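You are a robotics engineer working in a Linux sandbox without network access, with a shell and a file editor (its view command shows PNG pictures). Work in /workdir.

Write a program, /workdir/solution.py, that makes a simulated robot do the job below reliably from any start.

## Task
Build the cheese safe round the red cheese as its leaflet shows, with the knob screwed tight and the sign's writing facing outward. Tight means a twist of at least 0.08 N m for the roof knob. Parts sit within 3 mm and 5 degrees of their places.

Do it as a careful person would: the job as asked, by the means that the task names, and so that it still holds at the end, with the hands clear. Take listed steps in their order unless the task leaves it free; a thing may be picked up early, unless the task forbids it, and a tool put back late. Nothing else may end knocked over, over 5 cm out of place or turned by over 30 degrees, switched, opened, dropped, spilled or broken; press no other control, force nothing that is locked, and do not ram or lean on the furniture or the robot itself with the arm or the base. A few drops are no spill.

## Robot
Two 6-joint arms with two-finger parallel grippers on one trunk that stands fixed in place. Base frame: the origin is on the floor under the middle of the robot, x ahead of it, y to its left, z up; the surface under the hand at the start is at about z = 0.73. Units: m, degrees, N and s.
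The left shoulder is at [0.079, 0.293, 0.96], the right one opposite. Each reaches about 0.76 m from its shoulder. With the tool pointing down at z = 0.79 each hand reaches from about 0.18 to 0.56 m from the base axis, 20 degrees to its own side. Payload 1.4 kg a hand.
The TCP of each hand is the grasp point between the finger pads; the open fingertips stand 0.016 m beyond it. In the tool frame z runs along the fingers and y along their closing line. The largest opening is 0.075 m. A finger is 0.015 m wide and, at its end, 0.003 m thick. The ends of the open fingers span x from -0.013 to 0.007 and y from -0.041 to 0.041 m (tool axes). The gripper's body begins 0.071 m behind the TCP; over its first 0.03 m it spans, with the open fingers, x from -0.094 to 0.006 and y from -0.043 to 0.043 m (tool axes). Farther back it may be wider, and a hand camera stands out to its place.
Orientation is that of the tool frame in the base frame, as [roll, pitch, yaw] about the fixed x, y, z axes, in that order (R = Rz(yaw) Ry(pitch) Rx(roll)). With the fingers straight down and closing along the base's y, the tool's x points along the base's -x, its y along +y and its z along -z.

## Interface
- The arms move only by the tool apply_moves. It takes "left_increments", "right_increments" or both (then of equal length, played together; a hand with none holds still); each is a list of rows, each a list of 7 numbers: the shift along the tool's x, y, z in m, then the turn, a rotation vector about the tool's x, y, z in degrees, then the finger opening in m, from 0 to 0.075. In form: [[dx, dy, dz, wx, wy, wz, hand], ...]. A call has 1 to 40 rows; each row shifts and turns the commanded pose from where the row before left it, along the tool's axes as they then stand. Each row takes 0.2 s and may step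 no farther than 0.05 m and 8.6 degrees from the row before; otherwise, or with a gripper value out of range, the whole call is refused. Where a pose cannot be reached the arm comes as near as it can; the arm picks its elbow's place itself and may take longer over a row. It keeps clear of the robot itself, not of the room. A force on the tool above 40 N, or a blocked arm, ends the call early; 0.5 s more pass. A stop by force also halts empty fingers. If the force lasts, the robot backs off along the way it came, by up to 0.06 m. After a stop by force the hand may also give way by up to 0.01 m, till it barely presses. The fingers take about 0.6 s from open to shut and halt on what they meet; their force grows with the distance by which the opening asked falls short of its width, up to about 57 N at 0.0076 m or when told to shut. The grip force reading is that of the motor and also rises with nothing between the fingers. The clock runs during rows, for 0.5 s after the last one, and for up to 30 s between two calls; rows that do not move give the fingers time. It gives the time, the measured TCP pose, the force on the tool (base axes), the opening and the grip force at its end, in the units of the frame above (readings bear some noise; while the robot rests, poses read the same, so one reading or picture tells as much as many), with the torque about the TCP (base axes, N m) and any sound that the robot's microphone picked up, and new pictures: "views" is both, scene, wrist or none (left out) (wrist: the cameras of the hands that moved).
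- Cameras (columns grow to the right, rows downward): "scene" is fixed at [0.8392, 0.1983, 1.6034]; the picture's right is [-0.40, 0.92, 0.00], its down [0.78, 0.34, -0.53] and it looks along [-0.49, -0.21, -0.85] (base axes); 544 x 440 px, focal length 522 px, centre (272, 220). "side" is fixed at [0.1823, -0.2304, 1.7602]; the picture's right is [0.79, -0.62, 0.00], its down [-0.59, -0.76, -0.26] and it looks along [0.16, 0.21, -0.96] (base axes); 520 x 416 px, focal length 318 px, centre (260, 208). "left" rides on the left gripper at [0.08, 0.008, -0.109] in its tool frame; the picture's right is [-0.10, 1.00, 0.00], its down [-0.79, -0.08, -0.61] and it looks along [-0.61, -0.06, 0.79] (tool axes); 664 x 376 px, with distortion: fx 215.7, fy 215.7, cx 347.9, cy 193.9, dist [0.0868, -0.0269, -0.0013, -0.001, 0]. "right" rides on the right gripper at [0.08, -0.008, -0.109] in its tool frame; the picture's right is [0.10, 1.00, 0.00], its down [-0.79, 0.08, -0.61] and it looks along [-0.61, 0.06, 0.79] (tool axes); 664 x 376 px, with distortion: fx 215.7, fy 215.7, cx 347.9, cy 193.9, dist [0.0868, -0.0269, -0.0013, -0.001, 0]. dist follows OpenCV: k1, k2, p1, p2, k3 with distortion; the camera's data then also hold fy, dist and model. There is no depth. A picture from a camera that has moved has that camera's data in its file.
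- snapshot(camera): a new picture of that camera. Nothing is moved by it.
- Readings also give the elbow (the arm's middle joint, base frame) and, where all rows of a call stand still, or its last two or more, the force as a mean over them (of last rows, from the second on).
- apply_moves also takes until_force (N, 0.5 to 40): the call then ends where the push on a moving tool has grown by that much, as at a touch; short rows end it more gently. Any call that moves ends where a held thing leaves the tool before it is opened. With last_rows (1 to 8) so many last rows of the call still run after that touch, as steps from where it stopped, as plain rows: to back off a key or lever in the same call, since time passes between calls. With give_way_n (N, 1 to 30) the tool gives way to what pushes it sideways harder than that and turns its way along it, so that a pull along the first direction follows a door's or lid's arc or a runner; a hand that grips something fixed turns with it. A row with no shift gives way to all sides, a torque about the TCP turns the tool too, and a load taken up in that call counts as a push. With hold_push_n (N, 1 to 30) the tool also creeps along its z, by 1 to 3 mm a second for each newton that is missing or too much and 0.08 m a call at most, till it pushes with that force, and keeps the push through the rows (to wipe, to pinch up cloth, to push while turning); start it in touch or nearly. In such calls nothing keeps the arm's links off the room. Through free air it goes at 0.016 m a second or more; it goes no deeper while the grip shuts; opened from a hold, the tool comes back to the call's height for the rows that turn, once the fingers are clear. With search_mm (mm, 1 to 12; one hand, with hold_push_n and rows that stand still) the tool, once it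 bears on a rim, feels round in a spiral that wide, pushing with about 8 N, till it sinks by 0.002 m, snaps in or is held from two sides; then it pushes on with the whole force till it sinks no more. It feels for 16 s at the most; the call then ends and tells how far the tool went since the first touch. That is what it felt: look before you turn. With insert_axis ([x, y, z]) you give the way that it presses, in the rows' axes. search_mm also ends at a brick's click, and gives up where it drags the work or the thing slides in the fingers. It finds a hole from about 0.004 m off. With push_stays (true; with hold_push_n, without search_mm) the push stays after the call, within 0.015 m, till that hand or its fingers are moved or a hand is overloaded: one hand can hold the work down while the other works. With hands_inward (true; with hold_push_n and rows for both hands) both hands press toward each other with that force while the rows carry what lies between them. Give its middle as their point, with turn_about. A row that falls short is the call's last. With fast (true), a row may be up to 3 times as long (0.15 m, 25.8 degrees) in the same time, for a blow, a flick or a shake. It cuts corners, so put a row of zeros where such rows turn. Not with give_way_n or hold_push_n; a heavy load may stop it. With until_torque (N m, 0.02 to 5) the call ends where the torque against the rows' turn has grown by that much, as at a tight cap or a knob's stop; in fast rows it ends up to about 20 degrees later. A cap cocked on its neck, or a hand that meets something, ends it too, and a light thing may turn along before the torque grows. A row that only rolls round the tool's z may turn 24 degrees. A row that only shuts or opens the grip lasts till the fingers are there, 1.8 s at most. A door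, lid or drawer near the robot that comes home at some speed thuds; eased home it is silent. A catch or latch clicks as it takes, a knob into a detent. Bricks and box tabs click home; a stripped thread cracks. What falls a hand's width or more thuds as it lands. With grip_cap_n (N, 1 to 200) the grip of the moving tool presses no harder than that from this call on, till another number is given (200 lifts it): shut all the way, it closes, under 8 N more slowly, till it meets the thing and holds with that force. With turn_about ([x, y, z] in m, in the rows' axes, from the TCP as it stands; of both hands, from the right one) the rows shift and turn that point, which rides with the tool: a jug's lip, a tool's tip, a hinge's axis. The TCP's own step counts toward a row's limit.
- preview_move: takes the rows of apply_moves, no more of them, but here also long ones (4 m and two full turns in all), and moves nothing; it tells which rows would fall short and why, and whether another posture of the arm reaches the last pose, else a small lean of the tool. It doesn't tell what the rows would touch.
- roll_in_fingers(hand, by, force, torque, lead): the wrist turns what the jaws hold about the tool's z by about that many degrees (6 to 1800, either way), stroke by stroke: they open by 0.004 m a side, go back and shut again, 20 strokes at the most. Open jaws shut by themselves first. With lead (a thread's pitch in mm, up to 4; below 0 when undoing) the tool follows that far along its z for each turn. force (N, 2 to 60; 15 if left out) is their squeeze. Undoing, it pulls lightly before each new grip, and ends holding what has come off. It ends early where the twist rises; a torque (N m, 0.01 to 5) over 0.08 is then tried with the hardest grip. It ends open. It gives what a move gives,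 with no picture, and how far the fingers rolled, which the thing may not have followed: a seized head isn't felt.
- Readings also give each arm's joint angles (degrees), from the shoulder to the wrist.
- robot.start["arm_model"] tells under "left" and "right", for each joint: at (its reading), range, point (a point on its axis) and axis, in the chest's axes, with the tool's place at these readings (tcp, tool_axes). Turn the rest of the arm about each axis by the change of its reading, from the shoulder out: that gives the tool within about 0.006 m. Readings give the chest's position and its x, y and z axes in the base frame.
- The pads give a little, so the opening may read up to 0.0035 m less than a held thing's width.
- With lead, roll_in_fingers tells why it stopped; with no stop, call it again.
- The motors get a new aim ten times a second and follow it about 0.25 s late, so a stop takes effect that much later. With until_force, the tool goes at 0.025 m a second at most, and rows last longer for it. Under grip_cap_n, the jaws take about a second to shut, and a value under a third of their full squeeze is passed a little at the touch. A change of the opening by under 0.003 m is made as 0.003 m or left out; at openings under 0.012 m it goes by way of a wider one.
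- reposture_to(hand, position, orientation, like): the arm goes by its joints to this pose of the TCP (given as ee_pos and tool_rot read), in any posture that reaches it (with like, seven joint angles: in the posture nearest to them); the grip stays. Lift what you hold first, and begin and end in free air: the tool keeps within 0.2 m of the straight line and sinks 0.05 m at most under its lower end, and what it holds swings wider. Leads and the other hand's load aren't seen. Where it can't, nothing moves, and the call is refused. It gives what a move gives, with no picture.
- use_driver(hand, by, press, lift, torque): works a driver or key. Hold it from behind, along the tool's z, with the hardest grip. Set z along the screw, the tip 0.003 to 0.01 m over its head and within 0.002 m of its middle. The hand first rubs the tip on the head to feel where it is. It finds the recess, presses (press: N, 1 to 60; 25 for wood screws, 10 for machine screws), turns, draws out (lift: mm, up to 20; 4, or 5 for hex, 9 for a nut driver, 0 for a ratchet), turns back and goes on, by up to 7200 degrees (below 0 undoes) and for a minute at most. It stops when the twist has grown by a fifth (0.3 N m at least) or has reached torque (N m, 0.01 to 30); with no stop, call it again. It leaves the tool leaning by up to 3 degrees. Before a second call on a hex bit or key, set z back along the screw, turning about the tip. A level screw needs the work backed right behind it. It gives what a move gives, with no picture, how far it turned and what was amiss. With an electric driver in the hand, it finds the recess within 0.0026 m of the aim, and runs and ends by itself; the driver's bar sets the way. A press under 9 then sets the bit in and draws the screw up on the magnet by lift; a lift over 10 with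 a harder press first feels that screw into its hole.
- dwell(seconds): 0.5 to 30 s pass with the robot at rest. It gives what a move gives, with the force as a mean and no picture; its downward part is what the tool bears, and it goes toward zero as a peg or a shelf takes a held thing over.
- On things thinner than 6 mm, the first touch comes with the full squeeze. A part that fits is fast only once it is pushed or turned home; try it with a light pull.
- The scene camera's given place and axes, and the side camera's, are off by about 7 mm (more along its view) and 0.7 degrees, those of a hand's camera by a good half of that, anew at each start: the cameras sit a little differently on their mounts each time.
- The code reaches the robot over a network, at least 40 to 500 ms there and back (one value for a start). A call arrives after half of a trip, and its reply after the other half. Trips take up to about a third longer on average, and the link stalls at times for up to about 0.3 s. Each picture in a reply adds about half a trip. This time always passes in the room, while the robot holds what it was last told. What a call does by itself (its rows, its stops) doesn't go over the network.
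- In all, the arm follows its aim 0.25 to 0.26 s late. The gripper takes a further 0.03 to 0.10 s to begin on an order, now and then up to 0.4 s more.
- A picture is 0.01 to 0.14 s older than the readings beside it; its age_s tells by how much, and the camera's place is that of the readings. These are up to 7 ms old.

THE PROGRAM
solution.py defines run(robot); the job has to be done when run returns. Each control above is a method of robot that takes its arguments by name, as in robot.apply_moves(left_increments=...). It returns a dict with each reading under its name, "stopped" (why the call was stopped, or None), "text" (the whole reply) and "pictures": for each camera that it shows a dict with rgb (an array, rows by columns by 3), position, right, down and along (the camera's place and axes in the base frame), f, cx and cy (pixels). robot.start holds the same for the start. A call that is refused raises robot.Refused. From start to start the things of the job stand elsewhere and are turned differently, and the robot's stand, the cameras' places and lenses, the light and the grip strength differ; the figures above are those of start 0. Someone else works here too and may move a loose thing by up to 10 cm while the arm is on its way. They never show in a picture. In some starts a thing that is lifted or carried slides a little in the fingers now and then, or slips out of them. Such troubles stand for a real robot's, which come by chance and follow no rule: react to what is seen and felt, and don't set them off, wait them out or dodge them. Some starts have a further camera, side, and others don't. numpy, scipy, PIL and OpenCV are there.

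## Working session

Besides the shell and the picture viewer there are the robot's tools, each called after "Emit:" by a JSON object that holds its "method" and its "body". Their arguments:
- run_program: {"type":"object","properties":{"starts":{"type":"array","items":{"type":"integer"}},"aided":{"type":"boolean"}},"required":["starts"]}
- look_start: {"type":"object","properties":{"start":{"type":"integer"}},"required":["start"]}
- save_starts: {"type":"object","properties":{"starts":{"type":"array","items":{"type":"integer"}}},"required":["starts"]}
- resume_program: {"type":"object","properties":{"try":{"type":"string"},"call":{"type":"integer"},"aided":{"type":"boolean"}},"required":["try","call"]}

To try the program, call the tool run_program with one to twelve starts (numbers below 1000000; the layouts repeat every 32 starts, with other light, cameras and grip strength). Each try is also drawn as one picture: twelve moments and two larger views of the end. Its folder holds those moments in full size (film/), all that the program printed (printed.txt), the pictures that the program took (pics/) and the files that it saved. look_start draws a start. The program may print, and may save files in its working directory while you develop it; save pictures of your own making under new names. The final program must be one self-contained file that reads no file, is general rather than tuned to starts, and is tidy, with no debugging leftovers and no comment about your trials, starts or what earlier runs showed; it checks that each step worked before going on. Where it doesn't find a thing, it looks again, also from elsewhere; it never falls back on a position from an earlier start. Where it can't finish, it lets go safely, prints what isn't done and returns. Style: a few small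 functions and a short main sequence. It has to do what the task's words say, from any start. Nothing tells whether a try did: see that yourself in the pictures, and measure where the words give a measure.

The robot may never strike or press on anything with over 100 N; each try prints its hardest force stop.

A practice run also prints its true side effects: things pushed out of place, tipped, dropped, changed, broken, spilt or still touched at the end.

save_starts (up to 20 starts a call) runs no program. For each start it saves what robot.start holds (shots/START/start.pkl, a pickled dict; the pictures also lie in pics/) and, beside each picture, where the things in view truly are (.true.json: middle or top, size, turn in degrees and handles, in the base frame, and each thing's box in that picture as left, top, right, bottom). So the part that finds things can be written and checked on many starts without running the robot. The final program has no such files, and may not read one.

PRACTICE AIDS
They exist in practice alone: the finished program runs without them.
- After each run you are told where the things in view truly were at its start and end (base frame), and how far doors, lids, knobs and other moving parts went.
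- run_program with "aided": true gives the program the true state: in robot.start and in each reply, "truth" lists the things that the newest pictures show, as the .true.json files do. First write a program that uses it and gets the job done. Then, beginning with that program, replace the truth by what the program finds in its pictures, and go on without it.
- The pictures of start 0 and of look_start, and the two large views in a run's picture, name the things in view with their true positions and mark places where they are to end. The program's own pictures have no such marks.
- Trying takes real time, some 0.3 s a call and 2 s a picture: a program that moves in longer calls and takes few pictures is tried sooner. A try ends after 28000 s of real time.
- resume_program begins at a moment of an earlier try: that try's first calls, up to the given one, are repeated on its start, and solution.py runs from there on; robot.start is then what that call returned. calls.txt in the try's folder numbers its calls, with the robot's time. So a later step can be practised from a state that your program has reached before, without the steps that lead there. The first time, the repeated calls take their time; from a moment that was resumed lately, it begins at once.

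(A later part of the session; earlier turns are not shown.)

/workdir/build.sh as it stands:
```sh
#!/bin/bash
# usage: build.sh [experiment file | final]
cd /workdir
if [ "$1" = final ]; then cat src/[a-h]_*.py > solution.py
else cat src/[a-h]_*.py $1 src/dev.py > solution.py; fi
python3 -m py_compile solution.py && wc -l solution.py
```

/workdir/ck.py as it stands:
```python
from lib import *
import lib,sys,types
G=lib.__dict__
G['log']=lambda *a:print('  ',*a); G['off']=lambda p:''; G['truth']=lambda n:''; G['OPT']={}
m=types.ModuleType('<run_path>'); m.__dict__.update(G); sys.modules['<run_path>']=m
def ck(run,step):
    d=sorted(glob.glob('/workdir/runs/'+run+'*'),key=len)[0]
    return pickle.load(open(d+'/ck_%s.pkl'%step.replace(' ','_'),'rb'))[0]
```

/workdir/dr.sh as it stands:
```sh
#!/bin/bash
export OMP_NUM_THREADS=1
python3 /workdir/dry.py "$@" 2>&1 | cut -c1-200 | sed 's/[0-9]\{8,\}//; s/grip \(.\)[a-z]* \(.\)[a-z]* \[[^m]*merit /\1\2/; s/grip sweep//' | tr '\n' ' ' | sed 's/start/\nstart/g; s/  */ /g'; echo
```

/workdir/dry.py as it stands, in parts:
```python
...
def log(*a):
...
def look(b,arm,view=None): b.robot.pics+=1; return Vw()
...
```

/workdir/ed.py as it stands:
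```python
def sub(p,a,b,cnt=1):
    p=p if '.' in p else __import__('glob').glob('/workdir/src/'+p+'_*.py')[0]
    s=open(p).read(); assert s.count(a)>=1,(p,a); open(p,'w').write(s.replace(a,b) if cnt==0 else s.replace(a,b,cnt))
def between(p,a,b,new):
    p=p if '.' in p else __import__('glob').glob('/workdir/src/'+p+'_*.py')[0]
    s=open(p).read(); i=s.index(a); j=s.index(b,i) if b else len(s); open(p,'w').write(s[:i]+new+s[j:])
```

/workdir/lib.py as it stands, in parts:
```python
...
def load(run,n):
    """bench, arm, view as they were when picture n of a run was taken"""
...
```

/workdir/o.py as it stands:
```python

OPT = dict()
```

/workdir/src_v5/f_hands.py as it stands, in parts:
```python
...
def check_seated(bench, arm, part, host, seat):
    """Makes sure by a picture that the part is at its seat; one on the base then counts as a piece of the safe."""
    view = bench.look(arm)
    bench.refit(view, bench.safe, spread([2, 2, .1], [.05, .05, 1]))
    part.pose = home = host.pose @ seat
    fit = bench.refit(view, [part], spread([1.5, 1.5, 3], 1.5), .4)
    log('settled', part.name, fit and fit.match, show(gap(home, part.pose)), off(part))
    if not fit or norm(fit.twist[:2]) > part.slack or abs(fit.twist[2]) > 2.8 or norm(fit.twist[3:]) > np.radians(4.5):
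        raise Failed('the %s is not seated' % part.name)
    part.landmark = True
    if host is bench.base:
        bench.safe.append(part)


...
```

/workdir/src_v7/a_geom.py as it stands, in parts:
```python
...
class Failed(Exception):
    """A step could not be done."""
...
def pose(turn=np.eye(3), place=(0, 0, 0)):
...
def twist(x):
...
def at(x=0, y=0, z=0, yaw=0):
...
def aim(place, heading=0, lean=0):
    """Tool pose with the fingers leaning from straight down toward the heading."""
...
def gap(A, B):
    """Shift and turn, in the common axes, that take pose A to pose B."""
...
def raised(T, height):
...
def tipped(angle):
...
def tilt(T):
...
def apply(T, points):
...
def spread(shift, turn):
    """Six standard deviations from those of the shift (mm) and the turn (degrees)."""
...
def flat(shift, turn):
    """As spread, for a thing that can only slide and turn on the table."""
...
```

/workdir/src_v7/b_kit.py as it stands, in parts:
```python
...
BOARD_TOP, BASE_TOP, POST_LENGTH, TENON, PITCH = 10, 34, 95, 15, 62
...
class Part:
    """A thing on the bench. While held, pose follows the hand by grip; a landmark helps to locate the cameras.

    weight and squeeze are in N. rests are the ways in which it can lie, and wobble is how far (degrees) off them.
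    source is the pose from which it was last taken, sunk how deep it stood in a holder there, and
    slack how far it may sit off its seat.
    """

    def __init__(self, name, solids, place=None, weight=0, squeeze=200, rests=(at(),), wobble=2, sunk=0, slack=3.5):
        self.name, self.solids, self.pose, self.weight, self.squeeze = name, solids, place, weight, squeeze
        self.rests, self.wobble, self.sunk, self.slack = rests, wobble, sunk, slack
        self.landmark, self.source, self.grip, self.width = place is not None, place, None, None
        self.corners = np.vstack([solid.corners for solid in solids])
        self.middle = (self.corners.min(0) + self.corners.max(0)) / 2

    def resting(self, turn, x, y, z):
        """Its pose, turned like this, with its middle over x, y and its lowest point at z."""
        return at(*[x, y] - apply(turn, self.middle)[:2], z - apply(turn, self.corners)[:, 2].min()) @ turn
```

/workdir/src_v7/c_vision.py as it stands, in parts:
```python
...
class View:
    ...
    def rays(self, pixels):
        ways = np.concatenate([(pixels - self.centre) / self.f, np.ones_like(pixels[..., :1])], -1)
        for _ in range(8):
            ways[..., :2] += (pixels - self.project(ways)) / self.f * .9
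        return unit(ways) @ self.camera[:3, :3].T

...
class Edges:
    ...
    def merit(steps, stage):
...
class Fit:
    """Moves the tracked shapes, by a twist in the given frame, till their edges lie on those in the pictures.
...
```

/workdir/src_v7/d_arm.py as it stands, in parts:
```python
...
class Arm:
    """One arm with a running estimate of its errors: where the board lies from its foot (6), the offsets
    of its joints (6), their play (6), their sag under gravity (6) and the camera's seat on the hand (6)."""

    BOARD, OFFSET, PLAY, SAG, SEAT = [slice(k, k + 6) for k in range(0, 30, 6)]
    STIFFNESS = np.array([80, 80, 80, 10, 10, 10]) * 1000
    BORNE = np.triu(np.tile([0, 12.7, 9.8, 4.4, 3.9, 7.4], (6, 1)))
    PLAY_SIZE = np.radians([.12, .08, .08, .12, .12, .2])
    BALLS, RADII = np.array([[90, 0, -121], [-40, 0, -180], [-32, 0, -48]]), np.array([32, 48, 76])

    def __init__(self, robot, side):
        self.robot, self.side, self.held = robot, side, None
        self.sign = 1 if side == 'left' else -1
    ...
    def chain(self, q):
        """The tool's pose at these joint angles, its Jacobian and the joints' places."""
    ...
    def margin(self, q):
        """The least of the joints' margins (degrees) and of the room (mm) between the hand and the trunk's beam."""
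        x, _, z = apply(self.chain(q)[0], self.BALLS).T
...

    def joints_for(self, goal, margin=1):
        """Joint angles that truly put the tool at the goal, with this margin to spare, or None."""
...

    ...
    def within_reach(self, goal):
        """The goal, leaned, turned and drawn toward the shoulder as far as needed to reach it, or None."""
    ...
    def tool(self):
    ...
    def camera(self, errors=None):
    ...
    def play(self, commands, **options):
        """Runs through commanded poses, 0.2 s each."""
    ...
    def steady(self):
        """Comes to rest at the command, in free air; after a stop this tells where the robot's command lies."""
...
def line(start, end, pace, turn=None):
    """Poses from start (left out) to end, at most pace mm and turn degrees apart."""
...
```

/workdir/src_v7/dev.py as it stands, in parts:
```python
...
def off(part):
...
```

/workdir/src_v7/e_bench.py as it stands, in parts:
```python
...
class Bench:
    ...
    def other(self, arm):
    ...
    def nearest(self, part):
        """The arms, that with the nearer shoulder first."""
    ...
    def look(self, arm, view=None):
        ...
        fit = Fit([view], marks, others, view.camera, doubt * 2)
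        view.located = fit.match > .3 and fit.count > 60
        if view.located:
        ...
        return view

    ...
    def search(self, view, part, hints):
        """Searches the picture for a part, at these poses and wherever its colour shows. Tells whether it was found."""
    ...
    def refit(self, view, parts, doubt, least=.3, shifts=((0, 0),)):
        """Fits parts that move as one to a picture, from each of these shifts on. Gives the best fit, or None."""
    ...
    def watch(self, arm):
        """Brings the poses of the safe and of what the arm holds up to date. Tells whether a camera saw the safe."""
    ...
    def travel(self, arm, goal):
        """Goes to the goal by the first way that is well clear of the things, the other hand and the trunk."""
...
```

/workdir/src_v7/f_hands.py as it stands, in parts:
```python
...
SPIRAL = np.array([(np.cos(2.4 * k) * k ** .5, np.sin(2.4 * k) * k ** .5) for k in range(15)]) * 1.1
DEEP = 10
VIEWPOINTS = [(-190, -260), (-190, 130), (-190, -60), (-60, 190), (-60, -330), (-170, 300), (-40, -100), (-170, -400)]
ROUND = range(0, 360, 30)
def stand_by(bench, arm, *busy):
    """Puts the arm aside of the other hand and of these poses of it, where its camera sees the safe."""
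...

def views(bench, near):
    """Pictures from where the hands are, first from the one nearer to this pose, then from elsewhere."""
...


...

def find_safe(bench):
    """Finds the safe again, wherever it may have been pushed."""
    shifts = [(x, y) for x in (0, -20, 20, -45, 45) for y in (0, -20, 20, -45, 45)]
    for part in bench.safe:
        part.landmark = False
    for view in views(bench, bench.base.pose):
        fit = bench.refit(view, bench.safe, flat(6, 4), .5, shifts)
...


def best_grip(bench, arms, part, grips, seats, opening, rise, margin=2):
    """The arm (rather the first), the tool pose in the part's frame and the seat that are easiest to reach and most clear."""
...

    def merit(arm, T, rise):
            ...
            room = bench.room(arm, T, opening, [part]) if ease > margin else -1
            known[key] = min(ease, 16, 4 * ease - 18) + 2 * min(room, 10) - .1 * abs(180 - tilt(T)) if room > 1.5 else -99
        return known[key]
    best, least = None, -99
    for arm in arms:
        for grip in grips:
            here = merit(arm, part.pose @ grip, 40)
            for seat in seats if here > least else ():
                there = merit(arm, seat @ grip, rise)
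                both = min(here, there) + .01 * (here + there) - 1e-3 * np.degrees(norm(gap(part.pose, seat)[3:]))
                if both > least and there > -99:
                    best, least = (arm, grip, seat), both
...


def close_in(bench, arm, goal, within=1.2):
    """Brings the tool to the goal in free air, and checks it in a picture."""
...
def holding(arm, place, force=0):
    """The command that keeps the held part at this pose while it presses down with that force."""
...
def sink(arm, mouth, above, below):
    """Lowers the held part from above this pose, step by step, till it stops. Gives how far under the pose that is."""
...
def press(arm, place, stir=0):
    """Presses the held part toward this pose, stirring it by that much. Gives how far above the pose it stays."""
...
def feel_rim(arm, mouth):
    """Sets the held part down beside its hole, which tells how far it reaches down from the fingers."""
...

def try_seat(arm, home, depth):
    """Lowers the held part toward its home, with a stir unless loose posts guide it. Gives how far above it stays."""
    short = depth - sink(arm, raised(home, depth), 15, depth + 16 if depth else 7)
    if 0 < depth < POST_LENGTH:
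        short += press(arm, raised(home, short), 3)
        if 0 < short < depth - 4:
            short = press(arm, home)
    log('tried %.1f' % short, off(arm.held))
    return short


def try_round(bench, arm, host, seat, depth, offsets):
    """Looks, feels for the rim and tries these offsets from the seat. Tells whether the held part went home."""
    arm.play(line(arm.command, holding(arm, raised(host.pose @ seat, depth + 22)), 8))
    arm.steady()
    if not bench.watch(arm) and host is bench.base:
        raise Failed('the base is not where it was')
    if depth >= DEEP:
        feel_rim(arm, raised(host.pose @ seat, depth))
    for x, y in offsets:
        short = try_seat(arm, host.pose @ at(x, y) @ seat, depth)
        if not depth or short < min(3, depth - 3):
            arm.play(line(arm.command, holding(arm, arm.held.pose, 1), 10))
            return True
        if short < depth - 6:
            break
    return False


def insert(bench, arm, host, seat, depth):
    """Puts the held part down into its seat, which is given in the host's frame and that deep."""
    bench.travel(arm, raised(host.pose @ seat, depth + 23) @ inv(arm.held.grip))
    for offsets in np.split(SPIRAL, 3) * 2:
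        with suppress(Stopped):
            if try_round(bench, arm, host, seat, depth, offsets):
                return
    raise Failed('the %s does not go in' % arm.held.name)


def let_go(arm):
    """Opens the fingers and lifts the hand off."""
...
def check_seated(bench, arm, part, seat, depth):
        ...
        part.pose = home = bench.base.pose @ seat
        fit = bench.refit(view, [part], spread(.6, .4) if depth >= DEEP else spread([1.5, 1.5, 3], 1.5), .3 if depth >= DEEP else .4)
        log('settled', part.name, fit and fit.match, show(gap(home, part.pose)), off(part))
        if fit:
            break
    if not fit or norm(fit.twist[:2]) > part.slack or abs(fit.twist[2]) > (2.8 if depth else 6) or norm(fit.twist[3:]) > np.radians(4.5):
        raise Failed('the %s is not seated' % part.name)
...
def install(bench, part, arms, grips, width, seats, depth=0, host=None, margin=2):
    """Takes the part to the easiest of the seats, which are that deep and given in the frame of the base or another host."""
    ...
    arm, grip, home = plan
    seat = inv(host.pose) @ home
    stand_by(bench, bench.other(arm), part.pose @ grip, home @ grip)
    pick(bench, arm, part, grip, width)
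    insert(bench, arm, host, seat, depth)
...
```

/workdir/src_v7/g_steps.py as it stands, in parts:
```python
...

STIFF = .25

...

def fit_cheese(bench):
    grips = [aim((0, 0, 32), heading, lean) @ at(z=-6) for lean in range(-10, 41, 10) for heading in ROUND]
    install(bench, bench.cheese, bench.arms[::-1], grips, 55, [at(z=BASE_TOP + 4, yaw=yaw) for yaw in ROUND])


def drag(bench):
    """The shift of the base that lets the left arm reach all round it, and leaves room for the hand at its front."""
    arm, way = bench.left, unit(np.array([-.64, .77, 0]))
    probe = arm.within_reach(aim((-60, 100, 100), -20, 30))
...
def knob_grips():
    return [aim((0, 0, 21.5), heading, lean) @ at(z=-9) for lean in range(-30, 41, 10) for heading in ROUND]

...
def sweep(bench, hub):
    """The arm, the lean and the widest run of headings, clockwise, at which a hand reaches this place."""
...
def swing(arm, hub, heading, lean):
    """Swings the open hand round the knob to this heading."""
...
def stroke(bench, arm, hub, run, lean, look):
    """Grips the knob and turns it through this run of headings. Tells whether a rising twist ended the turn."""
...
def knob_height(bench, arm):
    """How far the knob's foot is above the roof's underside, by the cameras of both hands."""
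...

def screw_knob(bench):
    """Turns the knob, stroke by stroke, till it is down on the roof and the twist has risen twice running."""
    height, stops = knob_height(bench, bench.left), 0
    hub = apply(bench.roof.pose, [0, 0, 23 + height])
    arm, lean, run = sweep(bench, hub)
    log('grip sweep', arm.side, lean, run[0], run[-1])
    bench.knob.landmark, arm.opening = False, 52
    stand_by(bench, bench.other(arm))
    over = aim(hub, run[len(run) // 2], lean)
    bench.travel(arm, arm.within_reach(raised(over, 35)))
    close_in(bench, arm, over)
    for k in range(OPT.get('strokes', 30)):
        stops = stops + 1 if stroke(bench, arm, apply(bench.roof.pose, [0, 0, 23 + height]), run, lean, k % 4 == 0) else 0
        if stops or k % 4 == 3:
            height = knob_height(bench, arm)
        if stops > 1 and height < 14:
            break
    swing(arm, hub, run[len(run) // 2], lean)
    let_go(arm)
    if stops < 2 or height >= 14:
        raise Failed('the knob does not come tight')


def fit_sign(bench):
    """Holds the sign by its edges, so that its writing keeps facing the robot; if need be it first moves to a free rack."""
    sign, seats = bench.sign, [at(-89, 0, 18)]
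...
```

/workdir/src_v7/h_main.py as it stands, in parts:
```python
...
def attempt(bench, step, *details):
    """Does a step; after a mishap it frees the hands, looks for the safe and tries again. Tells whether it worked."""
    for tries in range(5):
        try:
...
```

```bash
cd /workdir; cat > x2.py <<'E'
from ed import *
# trunk
sub('d',"""    BALLS, RADII = np.array([[90, 0, -121], [-40, 0, -180], [-32, 0, -48]]), np.array([32, 48, 76])
""","""    BALLS, RADII = np.array([[90, 0, -121], [-40, 0, -180], [-32, 0, -48]]), np.array([32, 48, 76])
    TRUNK = np.array([[143, 822, 26], [128, 900, 100]])  # front, middle height and half height of its beam and chest
""")
between('d','        """The least of the joints\' margins','    def joints_for','''        """The least of the joints' margins (degrees) and of the room (mm) between the hand and the trunk."""
        (x, _, z), (front, middle, half) = apply(self.chain(q)[0], self.BALLS).T, self.TRUNK.T[..., None]
        room = np.hypot(np.maximum(x - front, 0), np.maximum(abs(z - middle) - half, 0)) - self.RADII
        return min(np.degrees(np.minimum(q - self.limits[:, 0], self.limits[:, 1] - q).min()), room.min())

''')
# look
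sub('e',"""        view.located = fit.match > .3""","""        if fit.match < .68:
            wider = Fit([view], marks, others, view.camera, doubt * 12)
            if wider.match > fit.match + .08 and wider.count > .8 * fit.count:
                fit, arm.doubt = wider, arm.doubt * 2
        view.located = fit.match > .3""")
# locate
between('f','def views(','def find_safe','''def look_down(bench, arm, x, y):
    """A picture from above this place, or from as near as the arm comes."""
    goal = arm.within_reach(aim((x, y, 210), 0, 5))
    if goal is not None:
        if norm(gap(bench.other(arm).tool(), goal)[:2]) < 220:
            stand_by(bench, bench.other(arm), goal)
        arm.opening = 75
        bench.travel(arm, goal)
    return bench.look(arm)


def views(bench, near):
    """Pictures from where the hands are, first from the one nearer to this pose, then from elsewhere."""
    yield from map(bench.look, sorted(bench.arms, key=lambda arm: norm(gap(arm.camera(), near)[:3])))
    for x, y in VIEWPOINTS:
        yield look_down(bench, bench.left if y > 0 else bench.right, x, y)


def locate(bench, part):
    """Finds a part, be it where it was last seen, where it was taken from or anywhere else, and sees it from close by."""
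    hints = [T for T in (part.pose, part.source) if T is not None]
    part.pose, part.landmark = None, False
    for view in views(bench, hints[0] if hints else at(y=-100)):
        if bench.search(view, part, hints) and norm(gap(view.camera, part.pose)[:3]) > 370:
            bench.search(look_down(bench, bench.nearest(part)[0], *part.pose[:2, 3]), part, [part.pose])
        if part.pose is not None:
            return
    raise Failed('the %s is not found' % part.name)


''')
# tabu
sub('f',"""if room > 1.5 else -99
        return known[key]
""","""if room > 1.5 else -99
        return known[key]

    def misses(arm, T):
        return sum(arm is other and norm(gap(tried, T) / spread(60, 20)) < 1 for other, tried in part.tried)
""")
sub('f',"""            here = merit(arm, part.pose @ grip, 40)
            for seat in seats if here > least else ():""","""            here, penalty = merit(arm, part.pose @ grip, 40), 4 * misses(arm, part.pose @ grip)
            for seat in seats if here - penalty > least else ():""")
sub('f',"""np.degrees(norm(gap(part.pose, seat)[3:]))
""","""np.degrees(norm(gap(part.pose, seat)[3:])) - penalty
""")
sub('f',"""    seat = inv(host.pose) @ home
""","""    seat = inv(host.pose) @ home
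    part.tried.append((arm, part.pose @ grip))
""")
sub('b',"place is not None, place, None, None\n","place is not None, place, None, None\n        self.tried = []\n")
sub('b',"""    source is the pose from which it was last taken, sunk how deep it stood in a holder there, and
    slack how far it may sit off its seat.""","""    source is the pose from which it was last taken, sunk how deep it stood in a holder there, slack how far
    it may sit off its seat, and tried lists the arms and tool poses that were set to take it.""")
# set down
between('f','def try_seat(','def let_go','''def try_seat(arm, home, depth):
    """Lowers the held part toward its home, with a stir unless loose posts guide it. Gives how far above it stays."""
    short = depth - sink(arm, raised(home, depth), 15, depth + 16)
    if depth < POST_LENGTH:
        short += press(arm, raised(home, short), 3)
        if 0 < short < depth - 4:
            short = press(arm, home)
    log('tried %.1f' % short, off(arm.held))
    return short


def set_down(arm, home):
    """Sets the held part down on a level place, again and again till it lands close to its home. Tells whether it did."""
    lead = np.zeros(2)
    for _ in range(5):
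        sink(arm, at(*lead) @ home, 15, 7)
        miss = gap(home, arm.held.pose)[:2]
        log('tried %.1f' % norm(miss))
        if norm(miss) < .6 * arm.held.slack:
            return True
        lead -= miss / 3
    return False


def try_round(bench, arm, host, seat, depth, offsets):
    """Looks, feels for the rim and tries these offsets from the seat. Tells whether the held part went home."""
    arm.play(line(arm.command, holding(arm, raised(host.pose @ seat, depth + 22)), 8))
    arm.steady()
    if not bench.watch(arm) and host is bench.base:
        raise Failed('the base is not where it was')
    if not depth:
        return set_down(arm, host.pose @ seat)
    if depth >= DEEP:
        feel_rim(arm, raised(host.pose @ seat, depth))
    for x, y in offsets:
        short = try_seat(arm, host.pose @ at(x, y) @ seat, depth)
        if short < max(depth - 6, min(3, depth - 3)):
            return short < min(3, depth - 3)
    return False


def insert(bench, arm, host, seat, depth):
    """Puts the held part down into its seat, which is given in the host's frame and that deep."""
    bench.travel(arm, raised(host.pose @ seat, depth + 23) @ inv(arm.held.grip))
    for offsets in np.split(SPIRAL, 3) * 2:
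        with suppress(Stopped):
            if try_round(bench, arm, host, seat, depth, offsets):
                arm.play(line(arm.command, holding(arm, arm.held.pose, 1), 10))
                return
    raise Failed('the %s does not go in' % arm.held.name)


''')
sub('f',"""        fit = bench.refit(view, [part], spread(.6, .4) if depth >= DEEP else spread([1.5, 1.5, 3], 1.5), .3 if depth >= DEEP else .4)
""","""        doubt = spread(.6, .4) if depth >= DEEP else spread([1.5, 1.5, 3 if depth else .3], 1.5)
        fit = bench.refit(view, [part], doubt, .3 if depth >= DEEP else .4)
""")
sub('f',"abs(fit.twist[2]) > (2.8 if depth else 6)","abs(fit.twist[2]) > 2.8")
# cheese
between('g','def fit_cheese','def drag','''def fit_cheese(bench):
    """Aims between the middles of the ring and of the dish, which has some play in it."""
    x, y = apply(inv(bench.base.pose), bench.dish.pose[:3, 3])[:2].clip(-2, 2) / 2
    grips = [aim((0, 0, 32), heading, lean) @ at(z=-6) for lean in range(-10, 41, 10) for heading in ROUND]
    install(bench, bench.cheese, bench.arms[::-1], grips, 55, [at(x, y, BASE_TOP + 4, yaw) for yaw in ROUND])


''')
sub('g',"""    find_safe(bench)


def fit_post""","""    find_safe(bench)
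    bench.refit(bench.look(arm), [bench.dish], flat(1.5, .1))
    log('dish at', (inv(base.pose) @ bench.dish.pose)[:2, 3], off(bench.dish))


def fit_post""")
# screwing
sub('g','STIFF = .25','STIFF = .18')
between('g','def screw_knob','def fit_sign','''def screw_knob(bench):
    """Turns the knob, stroke by stroke, till it is down on the roof and the twist has risen twice running."""
    height, tight = knob_height(bench, bench.left), False
    hub = apply(bench.roof.pose, [0, 0, 23 + height])
    arm, lean, run = sweep(bench, hub)
    log('grip sweep', arm.side, lean, run[0], run[-1])
    bench.knob.landmark, arm.opening = False, 52
    stand_by(bench, bench.other(arm))
    over = aim(hub, run[len(run) // 2], lean)
    bench.travel(arm, arm.within_reach(raised(over, 35)))
    close_in(bench, arm, over)
    for k in range(OPT.get('strokes', 30)):
        stiff = stroke(bench, arm, apply(bench.roof.pose, [0, 0, 23 + height]), run, lean, k % 4 == 0)
        if stiff or k % 4 == 3:
            height = knob_height(bench, arm)
        tight = stiff and height < 14 and stroke(bench, arm, apply(bench.roof.pose, [0, 0, 23 + height]), run[:5], lean, False)
        if tight:
            break
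    swing(arm, hub, run[len(run) // 2], lean)
    let_go(arm)
    if not tight:
        raise Failed('the knob does not come tight')


''')
sub('h','range(5)','range(8)')
E
python3 x2.py && ./build.sh o.py; sed -n 1,200p dry.py
```

```text
1522 solution.py
# dry run: ideal robot, no pictures.  dry.py start [start ...]
import os,sys,json,time,traceback
from lib import *
import lib
G=lib.__dict__
V=[False]
def log(*a):
    if V[0] or str(a[0]).startswith(('grip','drag','park')) and a[0]!='gripped' or a[0]=='travel' and a[2]!='spare 0.0': print('  ',*a)
G['log']=log; G['truth']=lambda n:''
class Fake:
    Refused=RuntimeError
    def __init__(s,k):
        s.start=pickle.load(open('shots/%d/start.pkl'%k,'rb')); s.state=dict(s.start); s.t=0; s.pics=0; s.shut={}
    def apply_moves(s,**o):
        for arm in s.b.arms:
            rows=o.get(arm.side+'_increments')
            if not rows: continue
            assert len(rows)<=40
            for r in rows:
                assert norm(r[:3])<=.05 and norm(r[3:6])<=8.6 and 0<=r[6]<=.075,r
            s.t+=.2*len(rows)+.8
            T=arm.command; q=arm.q; A=T
            for r in rows[::-1]: A=A@inv(twist(np.r_[np.array(r[:3])*1000,np.radians(r[3:6])]))
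            for r in rows:
                A=A@twist(np.r_[np.array(r[:3])*1000,np.radians(r[3:6])]); q=arm.settle(arm.chain,A,q) if q is not None else None
            if q is None: q=arm.joints_for(inv(arm.board@twist(arm.errors[:6]))@T,-10)
            d=arm.side+'_'
            w=rows[-1][6]
            if w==0:
                f=sys._getframe()
                while f and 'width' not in f.f_locals: f=f.f_back
                w=s.state[d+'grip_width'] if arm.held else f.f_locals['width']/1000 if f else .031 if o.get('grip_cap_n')==25 else 0
            s.state.update({d+'moment':[0,0,0],d+'ee_pos':T[:3,3]/1000,d+'tool_rot':Rotation.from_matrix(T[:3,:3]).as_euler('xyz',degrees=True),d+'joint angles':np.degrees(np.insert(q,2,0)),d+'grip_width':w})
        return dict(s.state,stopped=None,text='')
class F: match=1; count=999; twist=np.zeros(6); move=np.eye(4); doubt=np.eye(6)*1e-4
class Vw: located=True
def look(b,arm,view=None): b.robot.pics+=1; return Vw()
Bench.look=look; Bench.refit=lambda *a,**k:F(); Bench.follow=lambda *a:1; Bench.find_board=lambda *a:True
if 'dry_patch' in sys.modules or glob.glob('dry_patch.py'): exec(open('dry_patch.py').read())
for k in sys.argv[1:]:
    if k=='-v': V[0]=True; continue
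    k=int(k); r=Fake(k); b=r.b=Bench(r)
    tr={}
    for f in glob.glob('shots/%d/pics/*.true.json'%k):
        d=json.load(open(f))
        for t in d['things']: tr[t['name']]=t
    o=np.array(tr['green work board']['centre'])*[1000,1000,0]+[45,-12,730]
    for a in b.arms: a.board=at(*o+eval(os.environ.get('OFF','[0,0,0]')))
    if os.environ.get('ERR'):
        import plan; G['log']=log; plan.set_errors(b,o,int(os.environ['ERR']))
    for p in b.parts: p.weight=0
    r.truth={n:(np.array(t['centre'])*1000-o,t) for n,t in tr.items()}
    print('start',k,o); t0=time.time()
    for name,step,*d in STEPS+[('clear',clear_hands)]:
        if V[0]: print('==',name)
        try: step(b,*d)
        except Failed as e:
            if 'come tight' in str(e): continue
            print('   FAILED',name,e); V[0] and traceback.print_exc(); break
    print('   sim %.0f s, %d pictures, cpu %.0f s'%(r.t,r.pics,time.time()-t0))
```

```bash
cd /workdir; export OMP_NUM_THREADS=1; python3 - <<'E'
from ed import *
sub('f',"""        if short < max(depth - 6, min(3, depth - 3)):
            return short < min(3, depth - 3)
""","""        if short < min(3, depth - 3):
            return True
        if short < depth - 6:
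            break
""")
E
cat > t32.py <<'E'
from ck import *
b=ck('028_start63','knob')
for p in b.parts: p.tried=[]
s=pickle.load(open('runs/028_start63/s104.pkl','rb'))
T=[p for p in s['parts'] if p[0]=='knob'][0][1]
if T is None: T=[p for p in pickle.load(open('runs/028_start63/s105.pkl','rb'))['parts'] if p[0]=='knob'][0][1]
print(T)
b.knob.pose=T
for yaw in (0,40,90,180,-40,-90):
  b.knob.pose=at(*T[:3,3])@at(yaw=yaw)@at(*-T[:3,3])@T
  for leans in (range(-30,41,10),range(-30,61,10)):
    grips=[aim((0, 0, 21.5), heading, lean) @ at(z=-9) for lean in leans for heading in ROUND]
    seats = [at(x, y, BOARD_TOP, yaw) for x in (-130, -170) for y in (-120, -160) for yaw in ROUND]
    r=best_grip(b,b.nearest(b.knob),b.knob,grips,seats,51,23)
    if r: print(yaw,'true lean',180-tilt(b.knob.pose@r[1]))
E
python3 t32.py; python3 - <<'E'
import glob,json
for k in range(32):
    tr={}
    for f in glob.glob('/workdir/shots/%d/pics/*.true.json'%k):
        for t in json.load(open(f))['things']: tr[t['name']]=t
    for n in ('roof knob','cheese dish','waxed cheese truckle'):
        if n in tr and tr[n]['tilt']>3: print(k,n,tr[n]['centre'],tr[n]['yaw'],tr[n]['tilt'])
E
```

```text
[[  -0.38    0.01   -0.93 -209.32]
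 [  -0.     -1.     -0.01  -56.9 ]
 [  -0.93   -0.      0.38    8.65]
 [   0.      0.      0.      1.  ]]
   grip knob
   grip knob left [-7.  0. 27.] lean 50 head -179 -60 merit 28
0 true lean 17.868281156259144
   grip knob
   grip knob
   grip knob
   grip knob
   grip knob
   grip knob
   grip knob
   grip knob
   grip knob
   grip knob
2 waxed cheese truckle [0.356, -0.362, 0.756] 85.0 15
4 waxed cheese truckle [0.406, -0.366, 0.755] 163.0 13
8 waxed cheese truckle [0.351, -0.365, 0.756] 151.0 14
9 waxed cheese truckle [0.387, -0.411, 0.756] -25.0 15
12 waxed cheese truckle [0.352, -0.354, 0.757] -130.0 20
13 waxed cheese truckle [0.284, -0.405, 0.757] 2.0 19
14 waxed cheese truckle [0.397, -0.365, 0.756] -150.0 14
23 waxed cheese truckle [0.277, -0.402, 0.758] 16.0 24
27 waxed cheese truckle [0.36, -0.4, 0.758] 117.0 25
29 waxed cheese truckle [0.419, -0.409, 0.756] -139.0 16
31 roof knob [0.312, -0.131, 0.744] -75.0 69
```

```bash
cd /workdir; sed -n '/===== sign/,/trouble/p' runs/028_start48/dev.log | cut -c1-200; sed -n '/trouble the sign/,/gripped/p' runs/028_start48/dev.log | grep "search\|hover\|fit.*sign" | cut -c1-200; sed -n '/===== dish/,/gripped/p' runs/028_start48/dev.log | grep "search\|hover\|fit.*dish\|trouble" | cut -c1-200
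```

```text
[796] ===== sign call 796 real 1693
[796] grip sign left [-6.  0. 42.] lean 50 head -0 -1 merit 26
[796] travel right spare 0.0 19 False
[797]    !! apply_moves None ['stops so far: 4, the hardest at 40 N']
[797] right 19 rows  tool [ -99.97 -154.39  161.21] lag [0.13 1.23 1.06] F [ 0.4 -0.3  1.6] w 72.6 t 1718.8
[798]    !! apply_moves None ['stops so far: 4, the hardest at 40 N']
[798] right 3 rows  tool [-100.94 -154.98  159.12] lag [-0.87  0.63 -1.04] F [-0.3 -0.1  0. ] w 0.0 t 1723.3
[798] travel left spare 0.0 20 False
[799]    !! apply_moves None ['stops so far: 4, the hardest at 40 N']
[799] left 20 rows  tool [-179.71  116.75   95.9 ] lag [ 0.89 -1.73  1.87] F [ 0.4 -1.2  1.8] w 71.4 t 1728.7
[800] picture 154 left
[800]    fit 154 look m 0.49 n 728 s 2.5 [-1.67 -2.   -1.33  0.31 -0.35 -0.08]
[800]    fit 154 refit:sign m 0.45 n 106 s 0.1 [ 0.07 -0.03  0.02  0.01 -0.02 -0.01]
[800] trouble the sign is not where it was
[808] search sign merit 0.90 (array([-175.83,  114.43,   12.46]), np.float64(0.4878418626084614), 'true-believed [ 0.7  2.5 -0.5] yaw -90.0 tilt 0')
[812]    fit 157 refit:sign m 0.79 n 105 s 0.3 [ 0.15 -0.4  -0.19  0.41  0.33  0.28]
[812] hover sign [ 0.27 -0.57 -0.16  0.41  0.33  0.28] true-believed [ 0.5  2.9 -0.3] yaw -90.0 tilt 0
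[9] search dish merit 1.16 (array([-144.98, -153.27,   10.09]), np.float64(1.3554149770445985), 'true-believed [ 0.2  0.2 -0.1] yaw -90.0 tilt 0')
[13]    fit 8 refit:dish m 0.13 n 196 s 0.9 [-0.31  2.97 -1.43  1.   -0.03  0.04]
[13] trouble the dish is not where it was
[22] search dish merit 0.80 False
[23] search dish merit 0.80 False
[25] search dish merit 1.25 (array([-141.3 , -241.19,   10.42]), np.float64(0.6042793233155814), 'true-believed [ 0.4 -0.9 -0.4] yaw -90.0 tilt 0')
[29]    fit 14 refit:dish m 0.93 n 228 s 0.5 [ 1.12  0.21 -0.97  0.5   0.05  0.39]
[29] hover dish [ 1.02 -0.15 -0.8   0.5   0.05  0.39] true-believed [-0.7 -1.1  0.5] yaw -90.0 tilt 0
```

```bash
cd /workdir; export OMP_NUM_THREADS=1; sed -i 's/for leans in (range(-30,41,10),range(-30,61,10))/for leans in (range(-40,61,10),)/' t32.py; cat >> t32.py <<'E'
print('open board')
for yaw in (0,45,90,135,180,-45,-90,-135):
  for xy in ((-120,-150),(-150,-250)):
    b.knob.pose=b.knob.resting(at(yaw=yaw)@tipped(69),*xy,10)
    r=best_grip(b,b.nearest(b.knob),b.knob,grips,seats,51,23)
E
python3 t32.py
```

```text
[[  -0.38    0.01   -0.93 -209.32]
 [  -0.     -1.     -0.01  -56.9 ]
 [  -0.93   -0.      0.38    8.65]
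 [   0.      0.      0.      1.  ]]
   grip knob left [-7.  0. 27.] lean 50 head -179 -60 merit 28
0 true lean 17.868281156259144
   grip knob
   grip knob
   grip knob
   grip knob
   grip knob
open board
   grip knob right [-8.  0. 26.] lean 60 head -0 -0 merit 31
   grip knob right [-8.  0. 26.] lean 60 head -0 -0 merit 31
   grip knob right [-8.  0. 26.] lean 60 head 45 -0 merit 31
   grip knob right [-7.  0. 27.] lean 50 head 45 30 merit 32
   grip knob right [-7.  0. 27.] lean 50 head 90 90 merit 32
   grip knob right [-7.  0. 27.] lean 50 head 90 90 merit 32
   grip knob right [-6.  0. 28.] lean 40 head -45 -60 merit 30
   grip knob right [-6.  0. 28.] lean 40 head -45 -60 merit 30
   grip knob right [-6.  0. 28.] lean 40 head -0 -60 merit 30
   grip knob right [-6.  0. 28.] lean 40 head -0 -60 merit 30
   grip knob right [-7.  0. 27.] lean 50 head -45 -60 merit 32
   grip knob right [-7.  0. 27.] lean 50 head -45 -60 merit 32
   grip knob right [-7.  0. 27.] lean 50 head -90 -60 merit 32
   grip knob right [-7.  0. 27.] lean 50 head -90 -60 merit 32
   grip knob right [-6.  0. 28.] lean 40 head 45 120 merit 30
   grip knob right [-6.  0. 28.] lean 40 head 45 120 merit 30
```

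```bash
cd /workdir; export OMP_NUM_THREADS=1; python3 - <<'E'
from ed import *
sub('g','for lean in range(-30, 41, 10) for heading in ROUND]','for lean in range(-40, 61, 10) for heading in ROUND]')
E
./build.sh o.py; (python3 plan.py "[31,16,24,5]" "[0,13]" > d1.txt 2>&1 &) ; python3 plan.py "[0,1,13,21]" "[9,20]" > d2.txt 2>&1; sleep 20; cat d1.txt d2.txt
```

```text
1524 solution.py
Traceback (most recent call last):
  File "/workdir/plan.py", line 45, in <module>
    try: {'screwing':screw,'drawing the base near':draw}.get(name,step)(b,*d)
         ~~~~~~~~~~~~~~~~~~~~~~~~~~~~~~~~~~~~~~~~~~~~~~~~~~~~~~~~~~~~~~^^^^^^
  File "<string>", line 1194, in fit_dish
  File "/workdir/plan.py", line 25, in install
    plan=G['best_grip'](bench,arms,part,grips,[host.pose@s for s in seats],min(width+20,75),depth+23,margin)
  File "<string>", line 978, in best_grip
  File "/workdir/plan.py", line 7, in log
    if a[0]=='grip': OUT.append((a[1][:2]+':'+(a[2][0]+'^'*(a[3][2]==82)+a[4][5:]+'m'+a[6][6:] if len(a)>2 else 'X')) if 'sweep' not in a[0] else '')
                                                       ~~~^^~~~~~~~~~~~~
TypeError: can't multiply sequence by non-int of type 'numpy.bool'
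Traceback (most recent call last):
  File "/workdir/plan.py", line 45, in <module>
    try: {'screwing':screw,'drawing the base near':draw}.get(name,step)(b,*d)
         ~~~~~~~~~~~~~~~~~~~~~~~~~~~~~~~~~~~~~~~~~~~~~~~~~~~~~~~~~~~~~~^^^^^^
  File "<string>", line 1194, in fit_dish
  File "/workdir/plan.py", line 25, in install
    plan=G['best_grip'](bench,arms,part,grips,[host.pose@s for s in seats],min(width+20,75),depth+23,margin)
  File "<string>", line 978, in best_grip
  File "/workdir/plan.py", line 7, in log
    if a[0]=='grip': OUT.append((a[1][:2]+':'+(a[2][0]+'^'*(a[3][2]==82)+a[4][5:]+'m'+a[6][6:] if len(a)>2 else 'X')) if 'sweep' not in a[0] else '')
                                                       ~~~^^~~~~~~~~~~~~
TypeError: can't multiply sequence by non-int of type 'numpy.bool'
```

```bash
cd /workdir; export OMP_NUM_THREADS=1; sed -i "s/'^'\*(a\[3\]\[2\]==82)/'^'*int(a[3][2]==82)/" plan.py; python3 plan.py "[31,16,24,5]" "[0,13]" > d1.txt 2>&1 & python3 plan.py "[0,1,13,21]" "[9,20]" > d2.txt 2>&1; wait; cat d1.txt d2.txt
```

```text
31 0 di:r5m27 kn:l60m30 D90 ch:r0m26 po:l45m32 po:l^25m34 po:l^25m34 po:l25m34 sc:l50m32 sc:l40m33 sc:l15m35 sc:l15m35 ro:r20m35 kn:r20m35 sw:l154 si:l50m25 61s
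31 13 di:r5m27 kn:l40m18 D90 ch:r0m29 po:l60m31 po:l40m33 po:l35m33 po:l35m33 sc:l60m27 sc:l45m32 sc:l25m34 sc:l30m34 ro:r20m35 kn:r20m35 sw:r154 si:l55m30 66s
16 0 di:r5m27 D90 ch:r0m29 po:l55m31 po:l35m33 po:l^25m34 po:l30m34 sc:l55m31 sc:l50m32 sc:l25m34 sc:l25m34 ro:r15m35 kn:r10m23 sw:r161 si:l50m27 54s
16 13 di:r5m27 D90 ch:r0m29 po:l^65m30 po:l^45m25 po:l35m33 po:l40m33 sc:l65m26 sc:l55m31 sc:l30m34 sc:l30m34 ro:r15m35 kn:r10m23 sw:r175 si:l55m30 58s
24 0 di:r5m27 D0 ch:r0m29 po:l55m31 po:l35m33 po:l30m34 po:l10m36 sc:l55m31 sc:l65m27 sc:l30m34 sc:l30m34 ro:r5m36 kn:r10m35 sw:r210 si:X si:l5m25 si:r50m27 49s
24 13 di:r5m27 D0 ch:r0m29 po:l65m30 po:l^40m31 po:l35m33 po:l15m35 sc:l60m30 sc:r20m35 sc:l35m33 sc:l35m33 ro:r5m36 kn:r0m36 sw:r210 si:X si:l5m25 si:l50m29 50s
5 0 di:r25m22 kn:r0m37 D85 ch:r30m23 po:l35m33 po:l^20m35 po:l^20m35 po:l20m35 sc:l40m33 sc:l20m35 sc:l10m36 sc:l10m36 ro:r35m33 kn:r40m33 sw:l203 si:r55m30 56s
5 13 di:r25m22 kn:r0m37 D90 ch:r30m23 po:l45m32 po:l40m33 po:l^25m34 po:l30m34 sc:l55m21 sc:l25m34 sc:l20m35 sc:l25m34 ro:r30m34 kn:r40m33 sw:l161 si:l55m30 56s
0 9 di:r5m27 D45 ch:r10m25 po:l45m32 po:l35m33 po:l^15m35 po:l20m35 sc:l55m31 sc:l35m33 sc:l20m35 sc:l25m34 ro:r20m35 kn:r20m35 sw:l154 si:X si:l5m25 si:l50m29 56s
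0 20 di:r5m27 D45 ch:r20m24 po:l45m32 po:l35m33 po:l^15m35 po:l20m35 sc:l50m31 sc:l35m33 sc:l20m35 sc:l25m34 ro:r20m35 kn:r20m35 sw:l154 si:X si:l5m25 si:l50m29 55s
1 9 di:r25m22 kn:l10m26 D90 ch:r20m23 po:l50m32 po:l35m33 po:l35m33 po:l30m34 sc:l60m30 sc:l35m33 sc:l20m35 sc:l25m34 ro:r30m34 kn:r30m34 sw:l140 si:l55m30 51s
1 20 di:r25m22 kn:l0m28 D90 ch:r20m23 po:l50m32 po:l35m33 po:l35m33 po:l30m34 sc:l60m30 sc:l35m33 sc:l20m35 sc:l25m34 ro:r30m34 kn:r30m34 sw:l154 si:l55m30 65s
13 9 di:r5m27 D45 ch:r0m28 po:l55m31 po:l35m33 po:l^25m34 po:l20m35 sc:l55m31 sc:l45m32 sc:l25m34 sc:l25m34 ro:r15m35 kn:l30m19 sw:r161 si:X si:l5m25 si:l50m29 56s
13 20 di:r5m27 D45 ch:r0m28 po:l55m31 po:l35m33 po:l^20m34 po:l20m35 sc:l55m31 sc:l45m32 sc:l25m34 sc:l25m34 ro:r15m35 kn:l20m21 sw:r161 si:X si:l5m25 si:l50m29 50s
21 9 di:r5m24 kn:r0m37 D45 ch:r20m24 po:l40m33 po:l^25m34 po:l^15m35 po:l15m35 sc:l50m32 sc:l30m34 sc:l20m35 sc:l20m34 ro:r25m34 kn:r30m34 sw:l168 si:X si:l5m25 si:l50m29 55s
21 20 di:r15m24 kn:r0m37 D40 ch:r20m24 po:l40m33 po:l35m33 po:l^15m35 po:l15m35 sc:l50m27 sc:l30m34 sc:l20m35 sc:l25m34 ro:r25m34 kn:r30m34 sw:l161 si:X si:l5m25 si:l50m29 51s
```

```bash
cd /workdir; export OMP_NUM_THREADS=1; sed -i 's/^def look(b,arm,view=None): b.robot.pics+=1; return Vw()/def look(b,arm,view=None):\n    b.robot.pics+=1; v=Vw(); v.camera=arm.camera(); return v/' dry.py; (ERR=0 ./dr.sh 31 > d1.txt &) ; ERR=13 ./dr.sh 16 ; sleep 15; cat d1.txt
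```

```text
start 16 [ 535. -122. 730.] dr27 drag [-57.53 69.21 0. ] bl31 cr29 pl30 pl25 pl33 pl33 sl24 sl31 sl34 sl33 rr35 kr21 right 15 112 -56 sl30 sim 721 s, 107 pictures, cpu 69 s 

start 31 [535. -72. 730.] dr27 kl30 drag [-57.53 69.21 0. ] bl36 cr26 pl32 pl34 pl34 pl34 sl32 sl33 sl35 sl35 rr35 kr35 left 20 42 -112 sl25 sim 742 s, 112 pictures, cpu 73 s 
```

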